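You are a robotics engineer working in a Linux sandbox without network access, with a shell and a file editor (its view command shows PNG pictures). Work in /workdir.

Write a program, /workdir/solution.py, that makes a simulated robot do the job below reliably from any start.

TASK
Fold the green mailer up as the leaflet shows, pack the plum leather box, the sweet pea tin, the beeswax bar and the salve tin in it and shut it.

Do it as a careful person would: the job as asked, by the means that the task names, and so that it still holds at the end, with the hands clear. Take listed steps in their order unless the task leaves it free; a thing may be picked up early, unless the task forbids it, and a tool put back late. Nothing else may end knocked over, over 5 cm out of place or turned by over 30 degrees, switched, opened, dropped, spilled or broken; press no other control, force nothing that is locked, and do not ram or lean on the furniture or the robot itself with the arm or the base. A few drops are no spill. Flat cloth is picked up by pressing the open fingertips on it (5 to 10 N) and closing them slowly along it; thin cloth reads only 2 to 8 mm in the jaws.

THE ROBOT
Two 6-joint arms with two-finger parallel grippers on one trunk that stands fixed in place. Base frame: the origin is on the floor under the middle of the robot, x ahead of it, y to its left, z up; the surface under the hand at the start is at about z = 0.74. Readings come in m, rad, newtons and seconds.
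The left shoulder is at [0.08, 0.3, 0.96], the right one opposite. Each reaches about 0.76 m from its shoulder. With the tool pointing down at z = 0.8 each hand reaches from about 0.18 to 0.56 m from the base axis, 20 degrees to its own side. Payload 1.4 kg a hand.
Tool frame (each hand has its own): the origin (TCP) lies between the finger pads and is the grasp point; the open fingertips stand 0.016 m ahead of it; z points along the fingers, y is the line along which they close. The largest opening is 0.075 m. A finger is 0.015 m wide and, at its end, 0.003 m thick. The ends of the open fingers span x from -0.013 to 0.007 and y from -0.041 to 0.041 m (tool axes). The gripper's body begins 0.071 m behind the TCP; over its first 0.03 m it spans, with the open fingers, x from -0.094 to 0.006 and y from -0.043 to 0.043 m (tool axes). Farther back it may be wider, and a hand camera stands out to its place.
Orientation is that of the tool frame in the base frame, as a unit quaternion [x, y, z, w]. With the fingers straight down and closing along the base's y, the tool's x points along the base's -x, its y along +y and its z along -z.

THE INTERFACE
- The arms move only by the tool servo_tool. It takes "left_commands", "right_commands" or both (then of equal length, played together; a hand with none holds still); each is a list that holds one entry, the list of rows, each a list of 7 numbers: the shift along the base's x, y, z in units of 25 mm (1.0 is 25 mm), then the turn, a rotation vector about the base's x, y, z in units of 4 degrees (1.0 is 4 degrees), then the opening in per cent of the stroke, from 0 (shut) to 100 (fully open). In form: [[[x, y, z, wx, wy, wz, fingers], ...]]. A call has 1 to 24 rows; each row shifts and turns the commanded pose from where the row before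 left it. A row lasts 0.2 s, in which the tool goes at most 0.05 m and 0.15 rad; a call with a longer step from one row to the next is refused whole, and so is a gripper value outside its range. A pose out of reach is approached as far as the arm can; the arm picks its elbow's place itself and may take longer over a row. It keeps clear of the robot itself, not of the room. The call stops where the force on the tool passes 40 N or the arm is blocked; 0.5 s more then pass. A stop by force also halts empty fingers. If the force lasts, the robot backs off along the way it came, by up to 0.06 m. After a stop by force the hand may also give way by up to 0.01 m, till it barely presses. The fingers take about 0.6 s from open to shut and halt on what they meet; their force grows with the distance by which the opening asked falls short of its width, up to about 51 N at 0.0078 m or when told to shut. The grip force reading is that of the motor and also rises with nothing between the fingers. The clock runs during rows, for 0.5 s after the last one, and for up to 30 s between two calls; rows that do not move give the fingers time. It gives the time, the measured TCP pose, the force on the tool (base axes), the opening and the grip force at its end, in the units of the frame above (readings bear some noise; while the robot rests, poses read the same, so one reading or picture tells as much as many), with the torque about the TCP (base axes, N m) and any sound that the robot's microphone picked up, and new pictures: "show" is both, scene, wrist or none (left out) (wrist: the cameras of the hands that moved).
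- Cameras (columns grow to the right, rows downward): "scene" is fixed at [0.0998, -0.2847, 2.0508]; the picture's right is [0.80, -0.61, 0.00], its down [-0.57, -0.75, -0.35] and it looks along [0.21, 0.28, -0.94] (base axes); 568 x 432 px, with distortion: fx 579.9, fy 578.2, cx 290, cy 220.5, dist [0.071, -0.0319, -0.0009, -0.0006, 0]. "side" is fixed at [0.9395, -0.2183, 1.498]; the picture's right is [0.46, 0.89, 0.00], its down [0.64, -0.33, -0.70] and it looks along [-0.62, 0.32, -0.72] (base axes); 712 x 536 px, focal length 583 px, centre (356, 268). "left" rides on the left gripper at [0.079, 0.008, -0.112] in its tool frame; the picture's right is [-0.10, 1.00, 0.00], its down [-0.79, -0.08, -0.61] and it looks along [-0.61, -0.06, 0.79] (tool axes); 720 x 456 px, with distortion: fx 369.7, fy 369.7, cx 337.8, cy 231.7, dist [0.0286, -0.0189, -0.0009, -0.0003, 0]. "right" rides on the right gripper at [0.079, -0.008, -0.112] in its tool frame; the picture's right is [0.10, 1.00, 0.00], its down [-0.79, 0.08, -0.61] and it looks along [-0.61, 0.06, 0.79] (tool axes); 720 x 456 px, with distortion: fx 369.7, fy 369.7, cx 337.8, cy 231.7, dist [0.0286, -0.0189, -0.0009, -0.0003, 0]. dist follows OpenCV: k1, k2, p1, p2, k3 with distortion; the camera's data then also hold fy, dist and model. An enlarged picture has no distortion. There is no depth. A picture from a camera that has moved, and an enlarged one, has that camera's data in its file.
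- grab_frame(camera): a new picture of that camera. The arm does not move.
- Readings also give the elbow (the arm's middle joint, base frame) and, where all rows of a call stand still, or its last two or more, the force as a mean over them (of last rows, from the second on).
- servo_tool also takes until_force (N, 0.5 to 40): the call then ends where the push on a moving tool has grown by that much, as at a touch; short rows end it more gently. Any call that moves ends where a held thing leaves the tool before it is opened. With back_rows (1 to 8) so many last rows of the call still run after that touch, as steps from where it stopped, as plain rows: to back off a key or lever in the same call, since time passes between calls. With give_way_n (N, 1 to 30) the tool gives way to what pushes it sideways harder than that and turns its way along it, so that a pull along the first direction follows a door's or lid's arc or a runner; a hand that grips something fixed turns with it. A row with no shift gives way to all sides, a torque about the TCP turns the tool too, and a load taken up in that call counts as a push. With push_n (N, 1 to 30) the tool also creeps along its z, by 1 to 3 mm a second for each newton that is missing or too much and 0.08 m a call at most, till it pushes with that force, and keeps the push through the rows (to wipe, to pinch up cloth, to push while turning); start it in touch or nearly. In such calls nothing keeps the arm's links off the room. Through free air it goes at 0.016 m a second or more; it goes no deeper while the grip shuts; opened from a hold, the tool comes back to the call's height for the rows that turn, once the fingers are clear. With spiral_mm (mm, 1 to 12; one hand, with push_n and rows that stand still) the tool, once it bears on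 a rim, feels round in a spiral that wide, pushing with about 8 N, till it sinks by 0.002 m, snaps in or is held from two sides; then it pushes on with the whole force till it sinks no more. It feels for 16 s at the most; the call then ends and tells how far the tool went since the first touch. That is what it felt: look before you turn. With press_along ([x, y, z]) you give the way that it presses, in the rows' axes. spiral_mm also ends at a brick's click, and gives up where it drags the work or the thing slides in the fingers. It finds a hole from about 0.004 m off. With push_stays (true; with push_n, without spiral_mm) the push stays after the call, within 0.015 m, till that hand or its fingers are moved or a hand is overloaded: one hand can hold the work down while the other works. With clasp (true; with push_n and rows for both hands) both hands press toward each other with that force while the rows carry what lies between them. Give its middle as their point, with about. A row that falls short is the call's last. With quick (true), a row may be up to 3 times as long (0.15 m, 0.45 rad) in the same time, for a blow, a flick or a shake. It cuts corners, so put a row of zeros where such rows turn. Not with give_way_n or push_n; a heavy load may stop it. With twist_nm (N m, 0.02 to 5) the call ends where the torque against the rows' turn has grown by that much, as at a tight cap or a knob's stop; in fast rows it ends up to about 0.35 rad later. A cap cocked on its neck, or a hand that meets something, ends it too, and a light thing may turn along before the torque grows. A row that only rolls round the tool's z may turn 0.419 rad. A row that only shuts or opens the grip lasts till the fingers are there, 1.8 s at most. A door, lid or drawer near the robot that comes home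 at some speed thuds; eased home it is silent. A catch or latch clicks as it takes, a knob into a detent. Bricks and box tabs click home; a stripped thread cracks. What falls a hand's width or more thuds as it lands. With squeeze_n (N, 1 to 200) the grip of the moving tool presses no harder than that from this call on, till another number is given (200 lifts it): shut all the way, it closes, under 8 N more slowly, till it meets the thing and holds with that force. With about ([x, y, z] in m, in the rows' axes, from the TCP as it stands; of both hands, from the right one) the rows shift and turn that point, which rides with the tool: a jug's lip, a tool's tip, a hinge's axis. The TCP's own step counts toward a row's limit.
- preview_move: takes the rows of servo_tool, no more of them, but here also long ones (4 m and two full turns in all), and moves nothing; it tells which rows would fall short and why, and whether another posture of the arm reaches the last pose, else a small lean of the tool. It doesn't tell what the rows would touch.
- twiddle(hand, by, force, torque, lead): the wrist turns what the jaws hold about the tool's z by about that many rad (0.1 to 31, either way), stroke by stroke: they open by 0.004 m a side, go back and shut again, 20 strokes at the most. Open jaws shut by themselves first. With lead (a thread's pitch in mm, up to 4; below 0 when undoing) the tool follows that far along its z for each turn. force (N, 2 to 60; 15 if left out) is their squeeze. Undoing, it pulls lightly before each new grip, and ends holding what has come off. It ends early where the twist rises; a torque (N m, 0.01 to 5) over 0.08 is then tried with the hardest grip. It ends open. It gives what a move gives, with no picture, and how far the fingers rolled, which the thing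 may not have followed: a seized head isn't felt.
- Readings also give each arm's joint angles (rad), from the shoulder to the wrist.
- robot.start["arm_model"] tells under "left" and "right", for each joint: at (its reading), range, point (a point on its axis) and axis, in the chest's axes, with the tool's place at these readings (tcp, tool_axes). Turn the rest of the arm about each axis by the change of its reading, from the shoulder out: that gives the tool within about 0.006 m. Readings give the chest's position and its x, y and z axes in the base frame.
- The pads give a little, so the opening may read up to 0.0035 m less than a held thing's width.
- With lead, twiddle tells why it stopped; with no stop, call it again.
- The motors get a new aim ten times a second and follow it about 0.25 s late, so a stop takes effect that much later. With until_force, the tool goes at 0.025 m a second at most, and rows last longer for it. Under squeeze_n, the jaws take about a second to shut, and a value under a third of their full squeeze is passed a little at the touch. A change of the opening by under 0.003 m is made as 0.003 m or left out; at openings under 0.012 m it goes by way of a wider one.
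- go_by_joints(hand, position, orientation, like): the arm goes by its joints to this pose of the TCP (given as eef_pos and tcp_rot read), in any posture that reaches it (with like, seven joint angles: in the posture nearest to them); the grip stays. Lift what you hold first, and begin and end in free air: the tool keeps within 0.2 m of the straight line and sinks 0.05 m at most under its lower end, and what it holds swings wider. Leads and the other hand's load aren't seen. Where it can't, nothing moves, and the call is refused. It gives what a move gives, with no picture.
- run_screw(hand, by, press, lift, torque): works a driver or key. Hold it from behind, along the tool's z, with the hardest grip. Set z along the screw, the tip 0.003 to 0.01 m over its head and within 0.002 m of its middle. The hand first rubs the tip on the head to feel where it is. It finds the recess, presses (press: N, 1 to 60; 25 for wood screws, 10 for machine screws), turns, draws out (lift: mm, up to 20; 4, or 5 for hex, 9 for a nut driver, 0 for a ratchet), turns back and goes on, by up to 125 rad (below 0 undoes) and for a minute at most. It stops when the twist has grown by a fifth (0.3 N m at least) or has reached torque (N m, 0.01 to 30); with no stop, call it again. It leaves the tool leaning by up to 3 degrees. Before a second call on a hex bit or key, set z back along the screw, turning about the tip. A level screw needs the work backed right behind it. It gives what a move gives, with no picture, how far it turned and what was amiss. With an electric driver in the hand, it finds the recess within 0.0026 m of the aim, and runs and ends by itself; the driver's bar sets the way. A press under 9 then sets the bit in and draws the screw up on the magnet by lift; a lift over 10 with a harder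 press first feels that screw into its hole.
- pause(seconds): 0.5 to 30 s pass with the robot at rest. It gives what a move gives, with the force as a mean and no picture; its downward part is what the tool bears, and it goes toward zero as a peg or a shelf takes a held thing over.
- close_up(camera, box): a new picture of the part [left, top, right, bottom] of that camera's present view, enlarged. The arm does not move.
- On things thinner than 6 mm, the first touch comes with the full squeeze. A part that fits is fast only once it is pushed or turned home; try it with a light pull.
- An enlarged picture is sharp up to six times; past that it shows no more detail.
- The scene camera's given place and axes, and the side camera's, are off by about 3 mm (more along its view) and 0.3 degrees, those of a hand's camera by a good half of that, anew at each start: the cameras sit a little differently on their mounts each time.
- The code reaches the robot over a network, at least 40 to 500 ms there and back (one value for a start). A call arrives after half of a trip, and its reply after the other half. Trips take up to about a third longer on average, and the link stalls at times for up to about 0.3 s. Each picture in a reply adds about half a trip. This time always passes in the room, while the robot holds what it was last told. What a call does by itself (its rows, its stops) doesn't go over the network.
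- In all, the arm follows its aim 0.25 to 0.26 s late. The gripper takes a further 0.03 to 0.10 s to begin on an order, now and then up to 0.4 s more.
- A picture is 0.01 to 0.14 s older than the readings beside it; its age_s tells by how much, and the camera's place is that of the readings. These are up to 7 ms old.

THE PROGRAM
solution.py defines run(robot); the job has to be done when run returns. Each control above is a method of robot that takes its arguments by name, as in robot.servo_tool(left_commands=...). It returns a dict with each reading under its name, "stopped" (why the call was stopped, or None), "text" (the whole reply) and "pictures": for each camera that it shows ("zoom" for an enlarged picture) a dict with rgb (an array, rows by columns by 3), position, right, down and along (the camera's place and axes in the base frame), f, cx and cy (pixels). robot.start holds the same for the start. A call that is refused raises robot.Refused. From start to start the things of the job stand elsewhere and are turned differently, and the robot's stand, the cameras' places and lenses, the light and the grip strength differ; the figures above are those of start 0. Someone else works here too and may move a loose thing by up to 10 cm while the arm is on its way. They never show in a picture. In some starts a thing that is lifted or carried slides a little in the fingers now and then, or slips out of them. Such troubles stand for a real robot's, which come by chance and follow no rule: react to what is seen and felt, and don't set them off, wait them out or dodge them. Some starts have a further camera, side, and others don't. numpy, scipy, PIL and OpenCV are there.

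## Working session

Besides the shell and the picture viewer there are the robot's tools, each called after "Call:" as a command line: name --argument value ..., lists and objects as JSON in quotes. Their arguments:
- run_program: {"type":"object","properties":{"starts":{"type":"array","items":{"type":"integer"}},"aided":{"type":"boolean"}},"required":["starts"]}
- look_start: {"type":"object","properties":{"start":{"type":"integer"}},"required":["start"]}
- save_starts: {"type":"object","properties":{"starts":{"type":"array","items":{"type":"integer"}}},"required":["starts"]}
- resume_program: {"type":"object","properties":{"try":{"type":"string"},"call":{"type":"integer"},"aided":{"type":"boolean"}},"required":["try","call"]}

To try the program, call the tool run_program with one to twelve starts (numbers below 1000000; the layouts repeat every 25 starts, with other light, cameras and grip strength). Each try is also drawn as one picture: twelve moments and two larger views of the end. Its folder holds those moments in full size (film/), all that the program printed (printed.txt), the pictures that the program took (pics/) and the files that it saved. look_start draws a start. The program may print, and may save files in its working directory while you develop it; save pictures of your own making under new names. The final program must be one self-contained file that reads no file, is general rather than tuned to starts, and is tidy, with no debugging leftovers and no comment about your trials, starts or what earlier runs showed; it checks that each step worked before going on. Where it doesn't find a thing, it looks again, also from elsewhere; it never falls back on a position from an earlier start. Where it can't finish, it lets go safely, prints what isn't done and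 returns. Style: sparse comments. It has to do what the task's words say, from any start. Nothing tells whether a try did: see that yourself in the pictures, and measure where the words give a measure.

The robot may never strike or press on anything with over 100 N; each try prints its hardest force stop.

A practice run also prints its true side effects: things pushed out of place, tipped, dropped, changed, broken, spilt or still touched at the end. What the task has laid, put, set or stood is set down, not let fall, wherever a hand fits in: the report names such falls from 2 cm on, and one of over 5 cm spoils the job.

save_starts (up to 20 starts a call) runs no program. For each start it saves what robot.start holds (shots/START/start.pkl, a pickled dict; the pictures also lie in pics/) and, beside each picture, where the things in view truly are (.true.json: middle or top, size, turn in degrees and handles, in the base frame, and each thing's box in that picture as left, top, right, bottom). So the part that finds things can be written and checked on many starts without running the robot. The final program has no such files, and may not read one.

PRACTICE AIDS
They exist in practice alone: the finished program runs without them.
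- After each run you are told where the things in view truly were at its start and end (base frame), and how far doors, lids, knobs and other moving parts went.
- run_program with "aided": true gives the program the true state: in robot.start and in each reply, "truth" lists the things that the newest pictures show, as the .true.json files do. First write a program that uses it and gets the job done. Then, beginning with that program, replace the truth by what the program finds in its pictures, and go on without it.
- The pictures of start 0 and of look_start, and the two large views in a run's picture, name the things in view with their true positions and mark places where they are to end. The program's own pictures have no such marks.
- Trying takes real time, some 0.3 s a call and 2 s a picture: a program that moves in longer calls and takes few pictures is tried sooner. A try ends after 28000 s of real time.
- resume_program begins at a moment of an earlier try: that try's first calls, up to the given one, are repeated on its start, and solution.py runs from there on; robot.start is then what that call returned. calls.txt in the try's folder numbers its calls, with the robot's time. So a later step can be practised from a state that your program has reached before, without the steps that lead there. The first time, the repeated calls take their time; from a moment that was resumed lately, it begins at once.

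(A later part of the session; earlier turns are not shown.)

```bash
cd /workdir; ls runs | tail -40 | tr '\n' ' '
```

```text
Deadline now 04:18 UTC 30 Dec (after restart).
Run 038: second side: walls stay 87 under first lock, top reaches 98. Pinch at z=38/30 N too weak to slide tabs -> pinch LOW (lean 40, tip z 20), no re-orientation (drags box 10 mm).
Lid plan: pack; hold by pressing side-wall top (bridge pose, tips y>=101); tuck pre-crease by pinch to ~112 (NOT more: its spring holds the lid); wings push to 160 at s=40,d=38; jaws straddle lid/tuck corner (tau 110 at lid 62), then press.
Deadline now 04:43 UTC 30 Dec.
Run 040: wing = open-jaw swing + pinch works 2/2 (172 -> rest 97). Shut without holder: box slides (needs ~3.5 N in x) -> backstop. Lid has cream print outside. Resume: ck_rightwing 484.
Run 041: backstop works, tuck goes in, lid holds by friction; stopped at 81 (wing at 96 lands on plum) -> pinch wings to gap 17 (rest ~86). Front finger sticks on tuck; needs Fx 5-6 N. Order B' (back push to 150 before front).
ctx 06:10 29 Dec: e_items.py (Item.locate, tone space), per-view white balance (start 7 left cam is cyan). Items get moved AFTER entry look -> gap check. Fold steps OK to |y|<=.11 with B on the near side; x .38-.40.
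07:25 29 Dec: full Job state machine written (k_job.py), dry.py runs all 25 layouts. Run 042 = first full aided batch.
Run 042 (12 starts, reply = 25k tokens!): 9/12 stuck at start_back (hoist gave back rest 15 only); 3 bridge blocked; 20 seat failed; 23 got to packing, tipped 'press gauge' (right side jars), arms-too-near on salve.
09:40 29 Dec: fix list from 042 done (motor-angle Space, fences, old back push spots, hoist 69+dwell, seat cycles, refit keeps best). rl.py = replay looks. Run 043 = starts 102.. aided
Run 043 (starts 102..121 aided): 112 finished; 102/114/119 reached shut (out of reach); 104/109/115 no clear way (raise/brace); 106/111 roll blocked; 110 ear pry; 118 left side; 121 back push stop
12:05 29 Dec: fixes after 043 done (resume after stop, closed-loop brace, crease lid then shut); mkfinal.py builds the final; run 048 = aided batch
042_start22 042_start23 042_start3 042_start5 042_start7 042_start8 043_start102 043_start104 043_start106 043_start109 043_start110 043_start111 043_start112 043_start114 043_start115 043_start118 043_start119 043_start121 044_start0 044_start1 044_start2 044_start3 044_start4 044_start5 044_start6 044_start7 046_start0 047_start1 048_start104 048_start106 048_start109 048_start110 048_start118 048_start121 048_start125 048_start126 048_start133 048_start145 048_start148 048_start149 
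```

```bash
cd /workdir; cat src/a_core.py | sed -n 1,152p
```

```text
import re
from collections import Counter
from contextlib import suppress
from functools import partial
from itertools import chain, product
from operator import itemgetter

import cv2
import numpy as np
from scipy.spatial.transform import Rotation as Rot

HANDS = ('left', 'right')
SIDE = {'left': 1, 'right': -1}
OTHER = {'left': 'right', 'right': 'left'}
EX, EY, EZ = np.eye(3)
TABLE_Z = 0.74
rad, deg = np.radians, np.degrees


class Failure(Exception):
    pass


class Stopped(Failure):
    pass


class TooNear(Failure):
    pass


class NoPlan(Failure):
    pass


def mm(*values):
    return np.array(values, float) / 1000


def unit(v):
    return np.asarray(v, float) / np.linalg.norm(v)


def rot(axis, angle):
    return cv2.Rodrigues(np.asarray(axis, float) * float(angle))[0]


def rotvec(R):
    return Rot.from_matrix(R).as_rotvec()


def pose(R=np.eye(3), p=(0, 0, 0)):
    T = np.zeros(np.broadcast_shapes(np.shape(R)[:-2], np.shape(p)[:-1]) + (4, 4))
    T[..., :3, :3], T[..., :3, 3], T[..., 3, 3] = R, p, 1
    return T


def inv(T):
    return pose(T[:3, :3].T, -T[:3, :3].T @ T[:3, 3])


def apply(T, X):
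    return np.asarray(X, float) @ T[:3, :3].T + T[:3, 3]


def hinge(point, axis, angle):
    R = rot(axis, angle)
    return pose(R, point - R @ point)


def shifted(T, by):
    return pose(p=by) @ T


def between(A, B, t):
    turn = rotvec(B[:3, :3] @ A[:3, :3].T)
    return pose(rot(turn, t) @ A[:3, :3], A[:3, 3] + t * (B[:3, 3] - A[:3, 3]))


def distance(A, B):
    return np.linalg.norm(A[:3, 3] - B[:3, 3]), np.linalg.norm(rotvec(A[:3, :3] @ B[:3, :3].T))


def heading(T):
    return np.arctan2(T[1, 0], T[0, 0])


def steps(first, last, size):
    return np.linspace(first, last, max(2, int(np.ceil(abs(last - first) / size)) + 1))


Q_MIN = np.array([-2.583, -1.536, 0.3, -1.536, 0.035, -2.059])
Q_MAX = np.array([3.019, 2.059, 3.054, 1.536, 3.107, 2.059])
STIFFNESS = np.array([80, 80, 80, 10, 10, 10.0])
UPPER_ARM, FOREARM = 0.264, np.hypot(0.245, 0.06)
DOWN = np.diag([-1.0, 1.0, -1.0])
TIP, PALM, SLANT = mm(0, 0, 16), mm(6, 0, -71), mm(-33, 0, -6.4)
STROKE = 0.075


def joint_frames(hand, q):
    """Tool pose, and a point and the axis of each joint."""
    s = SIDE[hand]
    q0, q1, q2, q3, q4, q5 = np.moveaxis(q, -1, 0)[..., None]
    ahead = np.cos(q0) * EX - s * np.sin(q0) * EY
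    across = np.cos(q0) * EY + s * np.sin(q0) * EX

    def slanted(angle):
        return np.sin(angle) * ahead + np.cos(angle) * EZ

    foot = 0 * ahead + (0.06, 0.3 * s, 0.96)
    shoulder = foot + 0.02 * ahead
    elbow = shoulder + UPPER_ARM * slanted(q1)
    top = elbow + 0.245 * slanted(q1 + q2) + 0.06 * slanted(q1 + q2 - np.pi / 2)
    down, forward = slanted(q1 + q2 + q3), slanted(q1 + q2 + q3 - np.pi / 2)
    wrist = top + 0.074 * down
    z, side = np.sin(q4) * down - s * np.cos(q4) * across, np.sin(q4) * across + s * np.cos(q4) * down
    x, y = -np.cos(q5) * forward - s * np.sin(q5) * side, np.cos(q5) * side - s * np.sin(q5) * forward
    return (pose(np.stack([x, y, z], -1), wrist + 0.044 * x + 0.1663 * z),
            np.stack([foot, shoulder, elbow, top, wrist, wrist], -2),
            np.stack([0 * ahead - s * EZ, across, across, across, s * forward, -s * z], -2))


def give(hand, q, push, contact=TIP):
    """How far the soft joints' aims must lead for this point of the tool to exert this force."""
    T, points, axes = joint_frames(hand, q)
    tip = T[..., None, :3, :] @ (*contact, 1)
    return np.cross(axes, tip - points) @ np.asarray(push, float) / STIFFNESS


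def solve_joints(hand, T):
    """Elbow-up joint angles for tool poses; the arm is stretched out where it is too short."""
    s = SIDE[hand]
    x, y, z = np.moveaxis(T[..., :3, :] @ (-0.044, 0, -0.1663, 1) - (0.06, 0.3 * s, 0.96), -1, 0)
    yaw = np.arctan2(y, x)
    R = T[..., :3, :3] @ DOWN
    cos, sin = np.cos(yaw)[..., None], np.sin(yaw)[..., None]
    ahead, across = cos * R[..., 0, :] + sin * R[..., 1, :], cos * R[..., 1, :] - sin * R[..., 0, :]
    pitch = np.arctan2(ahead[..., 2], R[..., 2, 2])
    lean = -np.arcsin(np.clip(across[..., 2], -1, 1))
    roll = np.arctan2(across[..., 0], across[..., 1])
    u, v = np.hypot(x, y) - 0.02 + 0.074 * np.sin(pitch), z + 0.074 * np.cos(pitch)
    c = (u * u + v * v - UPPER_ARM ** 2 - FOREARM ** 2) / (2 * UPPER_ARM * FOREARM)
    bend = np.arccos(np.clip(c, -1, 1))
    shoulder = np.arctan2(u, v) - np.arctan2(FOREARM * np.sin(bend), UPPER_ARM + FOREARM * np.cos(bend))
    elbow = bend + np.arctan2(0.06, 0.245)
    return np.stack([-s * yaw, shoulder, elbow, pitch + np.pi - shoulder - elbow, np.pi / 2 + s * lean, s * roll], -1)


def joint_room(q):
    """How far the joints are from their limits, and the elbow and the wrist from lying straight."""
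    return np.min([np.minimum(q - Q_MIN, Q_MAX - q).min(-1), q[..., 2] - 0.5, q[..., 4] - 0.09], 0)
```

```bash
cd /workdir; F='s/ ?[LR](be|fe|inner|outer|top):[-0-9?()]+//g'; awk '/STEP .* (shut|crease) the lid/{p=1} p' runs/043_start112/log.txt | sed -E "$F" | grep -v CHECKP | cut -c1-170 | head -70; echo ======; awk '/STEP .* (shut|crease) the lid/{p=1} p' runs/048_start106/log.txt | sed -E "$F" | grep -v CHECKP| cut -c1-170 | head -75
```

```text
STEP 33 shut the lid 1 place [ 0.408 -0.007  0.219] left side
484 838s l [-3, 105, 40] e[-3, 0, -3] F[-2, 0, 4] g9  
485 839s l [-3, 105, 39] e[-3, 0, -3] F[0, 1, 3] g33  
486 841s l [0, 105, 92] e[0, 0, 0] F[-1, -1, -3] g33  
   backstop left 0 (60, 50, 4)
   backstop right 0 (60, 50, 4)
487 848s l [83, 150, 131] e[-13, 89, 102] F[-7, -2, 1] g6 r [-65, -216, 143] e[35, 72, -32] F[5, 0, 0] g40  
488 850s l [91, 59, 24] e[-5, -1, -5] F[-1, 0, 3] g6 r [-99, -295, 171] e[0, -2, -3] F[5, 1, 0] g40  
   LOOK [72, 65] 489 850s dM [-3.1, -1.5] 0.0  Lwing:91 Rwing:91 back:89 front:89 lid:-1(0) tuck:50?
490 852s l [78, 50, 7] e[-4, 0, -6] F[8, 1, -3] g6  
491 854s l [79, 50, 10] e[-3, 0, -2] F[0, 0, -3] g6  
492 855s l [83, 50, 13] e[1, 0, 0] F[0, 0, -2] g6  
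493 857s l [74, 49, 8] e[0, -1, 3] F[-3, 1, 17] g5  
   shut right 15 1 (0, 30, 10, -1) [70, 70, 64, 55, 54, 56, 49, 44, 41, 46, 70, 70, 70]
   shut right 25 0 (-35, 30, 10, -1) [70, 70, 64, 54, 53, 56, 49, 44, 41, 46, 70, 70, 70]
   shut right 35 0 (-35, 20, 10, -1) [73, 73, 65, 53, 53, 56, 49, 44, 41, 46, 70, 70, 70]
494 863s r [68, 40, 268] e[-1, 0, -8] F[2, 1, 3] g70  
   LOOK [50, 37] 495 863s dM [-3.4, 0.3] -0.0  Lwing:91 Rwing:91? back:89 front:89 lid:-1(0) tuck:49
496 865s r [78, 38, 246] e[0, -2, -6] F[-2, 0, 1] g70  
497 870s r [-29, 36, 136] e[0, -4, 1] F[4, 5, 4] g57  
   MID 498 870s dM [-2.4, 0.3] -0.0  Lwing:91 Rwing:91? back:91(88) front:90 lid:48(0) tuck:78(50)
      force right [ 2.7  0.9 -3.1] ff [ 2.5  0.  -1.6]
499 873s r [-28, 36, 131] e[0, -5, 3] F[0, 3, 4] g49  
      lead [ 0.2  4.5 -2.5]
   MID 500 873s dM [-2.4, 0.3] -0.0  Lwing:91 Rwing:91? back:91(88) front:90 lid:49(0) tuck:96(50)
      force right [ 4.6  0.9 -3. ] ff [ 4.2  0.  -1.6]
501 874s r [-24, 36, 125] e[2, -9, 3] F[0, 4, 3] g45  
      lead [-1.3  8.4 -3.1]
   MID 502 874s dM [-2.4, 0.3] -0.0  Lwing:91 Rwing:91? back:90(88) front:90 lid:52(0) tuck:115(50)
      force right [ 5.5  1.6 -3.7] ff [ 5.   0.  -1.6]
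503 877s r [-12, 41, 125] e[12, -7, 6] F[1, 4, 2] g40  
      lead [-11.    7.5  -5.7]
   MID 504 877s dM [-3.4, 1.3] -0.0  Lwing:91 Rwing:91? back:90(88) front:90 lid:42(0) tuck:130(50)
      force right [ 3.8  1.5 -3. ] ff [ 5.3  0.  -1.6]
505 880s r [-20, 44, 106] e[22, -4, 18] F[3, 4, 3] g46  
      lead [-20.    3.9 -16.4]
   MID 506 880s dM [-3.4, 1.3] -0.0  Lwing:91 Rwing:91? back:90(88) front:90 lid:50(0) tuck:130(50)
      force right [ 1.7  1.3 -4.6] ff [ 4.8  0.  -1.6]
507 882s r [-50, 42, 72] e[5, 1, 3] F[-4, -5, 3] g70  
   MID 508 882s dM [-4.4, 1.3] -0.0  Lwing:91 Rwing:91? back:91(88) front:90 lid:84(0) tuck:69(50)
      force right [-0.3  0.5 -5.1] ff [ 0.   0.  -2.5]
509 884s r [-50, 42, 72] e[5, 1, 3] F[-4, -4, 4] g70  
510 886s r [-49, 43, 71] e[6, 2, 2] F[-1, 0, 12] g70  
   MID 511 886s dM [-4.4, 1.3] -0.0  Lwing:91 Rwing:91? back:91(88) front:91(89) lid:86(0) tuck:58(50)
512 890s r [-55, 38, 160] e[1, -3, 1] F[-2, -1, -3] g70  
   MID 513 890s dM [-5.4, 1.3] -0.0  Lwing:91 Rwing:91? back:91(88) front:91(89) lid:53(0) tuck:59(50)
   LOOK [321, 266] 517 890s dM [-3.8, -1.4] -0.7  Lwing:91 Rwing:91? back:91 front:91 lid:53 tuck:59
518 897s l [97, 49, 26] e[-4, 2, -4] F[-8, -1, 4] g6  
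519 902s l [-97, 308, 173] e[-5, 2, -1] F[4, 0, 0] g40 r [-104, -296, 170] e[-5, -2, -4] F[4, 2, 0] g40  
   LOOK [475, 437] 523 902s dM [-3.5, -1.4] -0.2  Lwing:91 Rwing:91 back:91 front:91 lid:52 tuck:59
STEP 34 shut the lid 2 place [ 0.403 -0.006  1.187] None None
   backstop left 0 (60, 40, 1)
   backstop right 0 (60, 40, 1)
524 911s r [92, -52, 26] e[-3, -2, -4] F[-3, 0, 2] g7  
   LOOK [32, 20] 525 911s dM [-2.7, -1.6] -0.1  Lwing:91? Rwing:91 back:91(93) front:91 lid:52 tuck:59?
526 913s r [78, -43, 10] e[-3, -3, -3] F[6, 0, -3] g7  
527 914s r [78, -41, 13] e[-4, -1, 0] F[7, -1, -2] g7  
528 915s r [79, -41, 11] e[-3, -1, -1] F[6, -1, -2] g7  
529 918s r [74, -40, 7] e[0, 0, 2] F[-4, -3, 17] g6  
   shut left 15 0 (-35, 0, 10, 1) [56, 56, 56, 49, 44, 41, 46, 70, 70, 70]
   shut left 25 0 (-35, 0, 10, 1) [56, 56, 56, 49, 44, 41, 46, 70, 70, 70]
   shut left 35 0 (-35, 0, 10, 1) [56, 56, 56, 49, 44, 41, 46, 70, 70, 70]
530 922s l [-61, -40, 165] e[-3, 0, -2] F[-5, 6, -2] g56  
   LOOK [50, 47] 531 922s dM [-3.0, -2.1] -0.0  Lwing:91? Rwing:91 back:91 front:91 lid:52 tuck:59(61)
532 924s l [-48, -39, 142] e[0, 2, -2] F[-1, -1, 2] g56  
533 926s l [-30, -37, 133] e[5, 4, -2] F[-6, 4, 0] g56  
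   MID 534 926s dM [-2.0, -2.2] -0.0  Lwing:91? Rwing:91 back:90(92) front:91 lid:52 tuck:77(61)
      force left [ 1.6 -0.3  0.1] ff [ 2.5  0.  -1.6]
535 929s l [-29, -37, 126] e[5, 4, -3] F[2, -5, 2] g48  
      lead [-4.4 -3.7  2.4]
======
```

```bash
cd /workdir; F='s/ ?[LR](be|fe|inner|outer|top|wing):[-0-9?()]+//g; s/dM \[[^]]*\] [-0-9.]+//'; awk '/^535 929s/{p=1} p' runs/043_start112/log.txt | sed -E "$F" | grep -v CHECKP | cut -c1-130 | head -24; echo ======; for s in 104 106 109 110 118 121 125 126 133 145 148 149; do echo $s $(grep -c "STEP" runs/048_start$s/log.txt) $(grep STEP runs/048_start$s/log.txt | tail -1 | cut -c1-50); done
```

```text
535 929s l [-29, -37, 126] e[5, 4, -3] F[2, -5, 2] g48  
      lead [-4.4 -3.7  2.4]
   MID 536 929s   back:89(92) front:91 lid:55(51) tuck:101(61)
      force left [ 2.6 -0.2 -0.5] ff [ 4.2 -0.  -1.6]
537 931s l [-29, -37, 126] e[7, 7, -1] F[1, -4, 2] g45  
      lead [-6.5 -6.8  1. ]
   MID 538 931s   back:89(92) front:91 lid:56(51) tuck:108(61)
      force left [ 3.  -0.5 -1. ] ff [ 5.   0.  -1.6]
539 932s l [-30, -37, 122] e[6, 11, -1] F[1, -4, 3] g42  
      lead [ -5.9 -10.3   0.6]
   MID 540 932s   back:89(92) front:91 lid:57(51) tuck:112(61)
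      force left [ 3.4 -0.9 -1.1] ff [ 5.3  0.  -1.6]
541 935s l [-37, -40, 94] e[7, 10, 0] F[-1, 1, 4] g45  
      lead [ -6.7 -10.1  -0.2]
   MID 542 935s   back:89(92) front:91 lid:69(51) tuck:112(61)
      force left [ 2.8 -0.9 -0.9] ff [ 4.8  0.  -1.6]
543 938s l [-60, -40, 66] e[1, 1, -3] F[-4, 6, 1] g70  
   MID 544 938s   back:91 front:89(91) lid:90(51) tuck:90(61)
      force left [-0.5 -0.  -1.7] ff [ 0.   0.  -2.5]
545 939s l [-61, -40, 66] e[0, 1, -3] F[-4, 4, 2] g70  
546 942s l [-59, -42, 67] e[2, -1, -2] F[-1, -2, 12] g70  
   MID 547 942s   back:91 front:89(91) lid:91(51) tuck:89(61)
548 943s l [-62, -40, 64] e[0, 1, -95] F[-3, 4, 1] g70  ['left hand out of reach, approached as far as the arm can: row 3 (row 3: 
TROUBLE Stopped('a hand was held up (out of reach)') 
======
104 38 STEP 38 shut the lid 5 place [ 0.394 -0.002 -1.188
106 19 STEP 19 start the front wall 5 place [ 0.36 0.
109 25 STEP 25 lift the right side 2 place [0.399 0.005 7
110 29 STEP 29 lift the left side 4 place [ 0.4 -0.092
118 20 STEP 20 start the front wall 5 place [ 0.385 0.
121 27 STEP 27 lift the left side 1 place [ 0.415 -0.02
125 27 STEP 27 lift the left side 5 place [0.379 0.093 3.
126 38 STEP 38 shut the lid 5 place [ 0.396 -0.001 1.53
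133 20 STEP 20 start the front wall 5 place [ 0.349 -0.05
145 12 STEP 12 start the front wall 5 place [ 0.382 -0.01
148 15 STEP 15 fold the back wall 2 place [ 0.38 0.053
149 12 STEP 12 start the front wall 5 place [ 0.381 0.03
```

```bash
cd /workdir; F='s/ ?[LR](be|fe|inner|outer|top|wing):[-0-9?()]+//g; s/dM \[[^]]*\] [-0-9.]+//; s/ F\[[^]]*\]//g; s/ ff .*//'; for s in 104 126; do awk '/STEP .* shut the lid/{p=1} p' runs/048_start$s/log.txt | sed -E "$F" | grep -E "STEP|MID|^[0-9]|force" | cut -c1-110 | awk '/STEP/{n++} n<=1' | tail -24; done; grep -h "fold the tuck" -A14 runs/048_start104/log.txt | sed -E "$F" | grep -E "MID|LOOK|tuck" | cut -c1-110
```

```text
   MID 534 1035s   back:90(92) front:91 lid:56(54) tuck:59(48)
      force left [ 1.9 -0.7 -1.7]
535 1038s l [-37, -37, 128] e[-4, 4, -1] g49  
   MID 536 1038s   back:89(92) front:91 lid:63(54) tuck:64(48)
      force left [ 3.5 -0.2 -1.3]
537 1040s l [-42, -37, 120] e[-13, 7, -6] g43  
   MID 538 1040s   back:89(92) front:91 lid:67(54) tuck:74(48)
      force left [ 5.9 -0.8 -2.1]
539 1042s l [-41, -36, 116] e[-22, 10, -10] g41  
   MID 540 1042s   back:89(92) front:91 lid:68(54) tuck:84(48)
      force left [ 7.7 -1.1 -2.1]
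541 1045s l [-48, -36, 86] e[-28, 13, -16] g44  
   MID 542 1045s   back:88(92) front:91 lid:82(54) tuck:76(48)
      force left [ 9.2 -1.8 -2.7]
543 1048s l [-60, -36, 72] e[0, 4, 2] g70  
   MID 544 1048s   back:91 front:91 lid:86(54) tuck:53(48)
      force left [ 0.  -1.  -3.4]
545 1050s l [-61, -36, 71] e[-1, 5, 1] g70  
546 1052s l [-59, -38, 73] e[1, 2, 3] g70  
   MID 547 1052s   back:91 front:91 lid:87(54) tuck:46(48)
548 1056s l [-60, -40, 161] e[0, 0, 1] g70  
   MID 549 1056s   back:91 front:91 lid:55(54) tuck:47
554 1063s r [98, -50, 28] e[0, 0, -1] g6  
555 1068s l [-101, 303, 177] e[-3, 1, 3] g40 r [-93, -300, 174] e[-1, -2, 0] g40  
   MID 535 836s   back:90(92) front:91 lid:57(52) tuck:58(48)
      force right [1.6 0.1 0.2]
536 838s r [-37, 21, 126] e[-4, -4, -3] g50  
   MID 537 838s   back:89(92) front:91 lid:62(52) tuck:66(48)
      force right [ 3.5  0.4 -1. ]
538 840s r [-36, 20, 121] e[-8, -8, -5] g45  
   MID 539 840s  tilt3 back:89(92) front:91 lid:67(52) tuck:75(48)
      force right [ 4.9  0.9 -1.5]
540 841s r [-34, 20, 121] e[-12, -13, -5] g42  
   MID 541 841s  tilt4 back:89(92) front:91 lid:67(52) tuck:84(48)
      force right [ 6.4  1.7 -2.1]
542 843s r [-46, 19, 86] e[-18, -18, -11] g45  
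   MID 543 843s   back:87(92) front:91 lid:82(52) tuck:78(48)
      force right [ 8.1  2.6 -3.2]
544 846s r [-60, 23, 70] e[0, -3, 1] g70  
   MID 545 846s   back:91 front:91 lid:87(52) tuck:52(48)
      force right [ 0.1  0.8 -3.9]
546 847s r [-59, 23, 70] e[0, -3, 1] g70  
547 849s r [-59, 26, 70] e[1, 0, 1] g70  
   MID 548 849s   back:91 front:91 lid:87(52) tuck:44(48)
549 852s r [-59, 25, 160] e[1, -1, 0] g70  
   MID 550 852s   back:91 front:91 lid:55(52) tuck:45(48)
555 858s l [98, 47, 31] e[0, -1, 1] g6  
556 863s l [-99, 301, 173] e[-2, 0, -1] g40 r [-103, -299, 174] e[-1, 0, 0] g40  
STEP 30 fold the tuck 1 place [ 0.406 -0.003  0.392] None None
   LOOK [65, 35] 450 868s   back:89 front:89
   tuck left 11 (65, 1, 34, 66)
   LOOK [115, 85] 456 882s   back:89 front:89(86)
```

```bash
cd /workdir; cat dry.py | cut -c1-260; sed -n 1,250p src/c_space.py | grep -n "def \|^class \|^[A-Z_]* *[=,]" | cut -c1-200
```

```text
"""kinematic dry run of the job"""
import sys,glob,pickle,json,time,io,os
os.environ['OMP_NUM_THREADS']=os.environ['OPENBLAS_NUM_THREADS']='1'
from util import load,truth,Image
for _f in sorted(glob.glob('/workdir/src/[a-w]_*.py')): exec(compile(open(_f).read(),_f,'exec'))
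exec(compile(open('/workdir/src/x_base.py').read().replace("open('log.txt', 'w')","sys.stdout"),'x_base','exec'))
_d=open('/workdir/dev.py').read(); exec(_d[_d.index('def true_M'):])
VERB=[0]
def log(*a):
    if VERB[0]: print(*a)
class Fake:
    class Refused(Exception): pass
    def __init__(s,st): s.start=pickle.load(open(f'/workdir/shots/{st}/start.pkl','rb'))
class Dry(X):
    noise=0; width=.04; hist=()
    def move(s,paths,step=.025,turn=.11,rest=0,**k):
        P={h:spread(s.arms[h].aim,p,step,turn) for h,p in paths.items()}
        s.t+=.2*(np.ceil(max(l for l,_ in P.values()))+rest+1)+.8
        for h,(l,at) in P.items():
            a=s.arms[h]; was=a.aim.gap; a.aim=at(1); a.path=s.belief.joints(h,a.aim.T); a.push=a.aim.push; a.q=a.wanted=a.path-slack(loads(h,a.path,a.push),a.way); a.sent=joint_frames(h,a.q)[0]
            a.gap=a.aim.gap or (a.gap if was==0 else {SQUEEZE:.06,CARRY:s.width,35:.009,40:.002}.get(k.get('squeeze_n'),0))
            if k.get('squeeze_n')==6: s.clicks+=2; a.gap=.009
    def look(s,cameras=None,folds=()):
        s.t+=.4
        if s.noise and cameras is None: s.belief.x[s.belief.at['place']]+=s.rng.normal(0,s.noise,3)*(1,1,6)
        for name, T in s.packed.items(): s.things[name] = s.belief.M @ T, ITEMS[name].half
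        return [],np.array([50.,50.])
    def carry(s,plan,name): s.width=plan.width; super().carry(plan,name)
    def report(s): pass
    def refind(s,*a): pass
    def watch_for_items(s,*a): pass
    def check_contents(s): s.arrange(PARKED); s.checked=True
    def settle(s,*a,**k): pass
    def checkpoint(s,n): pass
    def let_go(s):
        if s.grip in('front','ears') and not s.belief.locked and not s.handing: put(s,front=43)
        super().let_go()
    handing=False
    def hold(s,*a):
        s.handing=True; super().hold(*a); s.handing=False
    def announce(s,what):
        log('STEP',what,round(s.t),s.belief['place']*(1,1,57.3),f'cpu {time.process_time():.0f}')
        s.hist+=(what,)
        if what==s.until: raise SystemExit
    until=None
    def trouble(s,f):
        s.hist+=('!! '+repr(f),); log(traceback.format_exc()[-600:] if not isinstance(f,Failure) else repr(f))
def mk(st=None,P=None,seed=0,**ang):
    w=Dry(Fake(16 if st is None else st)); M=true_M(st) if P is None else pose(rot(EZ,rad(P[2])),(P[0],P[1],.74))
    w.belief.set('place',(*M[:2,3],heading(M)),.001); w.rng=np.random.default_rng(seed)
    w.home=M[:3,3]; w.edge=w.outline()[:,0].min()-.015
    if st is not None:
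        for n,t in truth(st).items():
            if n in ITEM_NAMES: w.things[n]=pose(rot(EZ,rad(t['yaw'])),t['centre']),np.array(t['size'])/2
    w.move({h:[PARKED[h]] for h in HANDS}); put(w,**ang); return w
def put(w,**ang):
    for k,v in ang.items(): w.belief.set(LONG.get(k,k),rad(v),.01)
def ck(f):
    return Dry.restore(None,f)
def pic(w,views=((180,50),(-90,25),(-35,30)),hands=None,state=None,size=.7,text=''):
    H=hands or [(h,a.aim.T,a.aim.gap) for h,a in w.arms.items()]
    return [draw(w.belief.poses(state),H,w.M[:3,3]+.08*EZ,az=az+deg(heading(w.M)),el=el,size=size,boxes=list(w.things.values()),text=text) for az,el in views]
if __name__=='__main__':
    VERB[0]=int(sys.argv[2]) if len(sys.argv)>2 else 0
    for st in eval(sys.argv[1]):
        w=mk(st); w.noise=float(sys.argv[3]) if len(sys.argv)>3 else 0; c=time.process_time()
        if len(w.things)<4: print(st,'missing',set(ITEMS)-set(w.things)); w.packed={n:pose(p=ITEMS[n].place+.011*EZ) for n in ITEMS if n not in w.things}; w.things.update({n:(pose(p=(2,0,0)),ITEMS[n].half) for n in w.packed})
        so=sys.stdout
        r=w.work()
        print(st,r,f't={w.t:.0f} cpu={time.process_time()-c:.0f}',[h for k,h in enumerate(w.hist) if h.startswith(('!!','move')) or h in w.hist[:k]],flush=True)
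3:def finger_balls():
14:def tool_balls(hand, finger, rail, links):
25:FINE = {hand: tool_balls(hand, finger_balls(),
29:COARSE = {hand: tool_balls(hand, [(-3, 2, 4, 13), (-17, 5, -22, 24), (-14, 10, -55, 25), (-48, 9, -50, 24), (-81, 11, -64, 19)],
34:def body(hand, q, gap, model):
47:def box_distance(X, T, half):
52:STAND = [(pose(p=(0.025, 0, 0.82)), mm(135, 440, 30)), (pose(p=(0.025, 0, 0.85)), mm(138, 160, 18)),
54:MARGINS = np.r_[np.clip(0.14 * np.linalg.norm(FINE['left'][0] - TIP, axis=1) - 0.003, -0.002, 0.014), np.full(12, 0.016)]
55:ARM_MARGIN, STAND_MARGIN = 0.026, 0.016
56:TIGHT = 100
59:def stand_room(X, radii):
63:def apart(left, right):
68:def overlap(X, radii, others):
74:class Space:
79:    def __init__(self, belief, panels, boxes, cargo, arm=None, lead=None):
82:    def beside(self, hand, T, gap, push=(0, 0, 0)):
88:    def room(self, X, reach):
101:    def pierced(self, hand, T, gap):
115:    def cost(self, hand, T, gap, extra=0.0, push=(0, 0, 0)):
145:def orientations():
152:ORIENTATIONS = orientations()
153:JITTER = Rot.from_rotvec(np.r_[[[0, 0, 0]], np.random.default_rng(0).normal(0, rad(4), (120, 3))]).as_matrix()
156:class Station:
159:    def __init__(self, space, gap=0.0, push=(0, 0, 0), place=None):
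163:def steer(hand, stations):
196:def choose(hand, strokes, stations, wish):
208:def joint_line(hand, A, B, belief, step=0.02):
215:def route(hand, A, B, gaps, space, extra, tries):
220:    def clear(T):
224:    def leg(C, D):
228:    def exits(T):
```

```bash
cd /workdir; which gcc cc g++ clang tcc rustc go node; python3 -c "import numba" 2>&1; python3 -V; grep -n "STEP" runs/048_start104/log.txt | tail -12 | cut -c1-90; grep -n "STEP" runs/048_start126/log.txt | tail -8 | cut -c1-90; sed -n 3,24p src/c_space.py
```

```text
Traceback (most recent call last):
  File "<string>", line 1, in <module>
    import numba
ModuleNotFoundError: No module named 'numba'
Python 3.13.15
471:STEP 27 pack item 4 of 4 2 place [ 0.406 -0.003  0.359] None None
488:STEP 28 check the contents 1 place [ 0.406 -0.004  0.449] None None
522:STEP 29 centre the packed box 1 place [ 0.406 -0.003  0.392] None None
524:STEP 30 fold the tuck 1 place [ 0.406 -0.003  0.392] None None
542:STEP 31 fold the left wing 1 place [ 0.408 -0.004  0.014] right side
555:STEP 32 fold the right wing 1 place [ 0.406 -0.004  0.627] right side
579:STEP 33 crease the lid 1 place [ 0.405 -0.004  0.201] left side
608:STEP 34 shut the lid 1 place [ 0.404 -0.004  0.031] right back
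647:STEP 35 shut the lid 2 place [ 0.402 -0.002 -1.243] None None
692:STEP 36 shut the lid 3 place [ 0.399 -0.002 -0.57 ] None None
737:STEP 37 shut the lid 4 place [ 0.396 -0.002 -0.319] None None
783:STEP 38 shut the lid 5 place [ 0.394 -0.002 -1.188] None None
551:STEP 31 fold the left wing 1 place [ 0.407 -0.001 -0.434] right side
564:STEP 32 fold the right wing 1 place [ 0.407 -0.001 -0.185] right side
588:STEP 33 crease the lid 1 place [ 0.408 -0.    -0.635] left side
618:STEP 34 shut the lid 1 place [ 0.409  0.    -0.511] left back
657:STEP 35 shut the lid 2 place [ 0.405 -0.001  1.505] None None
702:STEP 36 shut the lid 3 place [ 0.402 -0.001  1.357] None None
748:STEP 37 shut the lid 4 place [ 0.399 -0.001  1.48 ] None None
794:STEP 38 shut the lid 5 place [ 0.396 -0.001  1.53 ] None None
def finger_balls():
    """Rows of x, y (outward from the pad), z and radius in mm."""
    balls = []
    for z, r, n in ((14.5, 1.5, 3), (8, 2, 3), (0, 2.4, 4), (-10, 3, 5), (-22, 5, 5), (-36, 8, 5), (-52, 11, 5), (-64, 12, 5)):
        slant = max(-94, -6 - (16 - z) * 88 / 73)
        for t in np.linspace(0, 1, n):
            thick = max(min(r, 3), r * (1 - 0.4 * t))
            balls.append((6 - r + t * (slant + 1.5 * thick - 6 + r), thick, z, thick))
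    return balls


def tool_balls(hand, finger, rail, links):
    """Centres of the hand's balls, the radii of these and of the links' balls, and the jaw that carries each."""
    eye = np.array([90, 8 * SIDE[hand], -122])
    balls = [(x, jaw * y, z, r, jaw) for x, y, z, r in finger for jaw in (1, -1)]
    balls += [(*ball, 0) for ball in rail]
    balls += [(-44, 0, -115, 32, 0), (-44, 0, -140, 33, 0), (-44, 0, -170, 42, 0), (*eye, 20, 0)]
    balls += [(*(eye * (t, t, 1)), 10, 0) for t in (0, 0.22, 0.44, 0.66)]
    balls = np.array(balls, float)
    return balls[:, :3] / 1000, np.r_[balls[:, 3], links] / 1000, balls[:, 4]

which: no gcc in (/usr/local/sbin:/usr/local/bin:/usr/sbin:/usr/bin:/sbin:/bin)
which: no cc in (/usr/local/sbin:/usr/local/bin:/usr/sbin:/usr/bin:/sbin:/bin)
which: no g++ in (/usr/local/sbin:/usr/local/bin:/usr/sbin:/usr/bin:/sbin:/bin)
which: no clang in (/usr/local/sbin:/usr/local/bin:/usr/sbin:/usr/bin:/sbin:/bin)
which: no tcc in (/usr/local/sbin:/usr/local/bin:/usr/sbin:/usr/bin:/sbin:/bin)
which: no rustc in (/usr/local/sbin:/usr/local/bin:/usr/sbin:/usr/bin:/sbin:/bin)
which: no go in (/usr/local/sbin:/usr/local/bin:/usr/sbin:/usr/bin:/sbin:/bin)
which: no node in (/usr/local/sbin:/usr/local/bin:/usr/sbin:/usr/bin:/sbin:/bin)
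```

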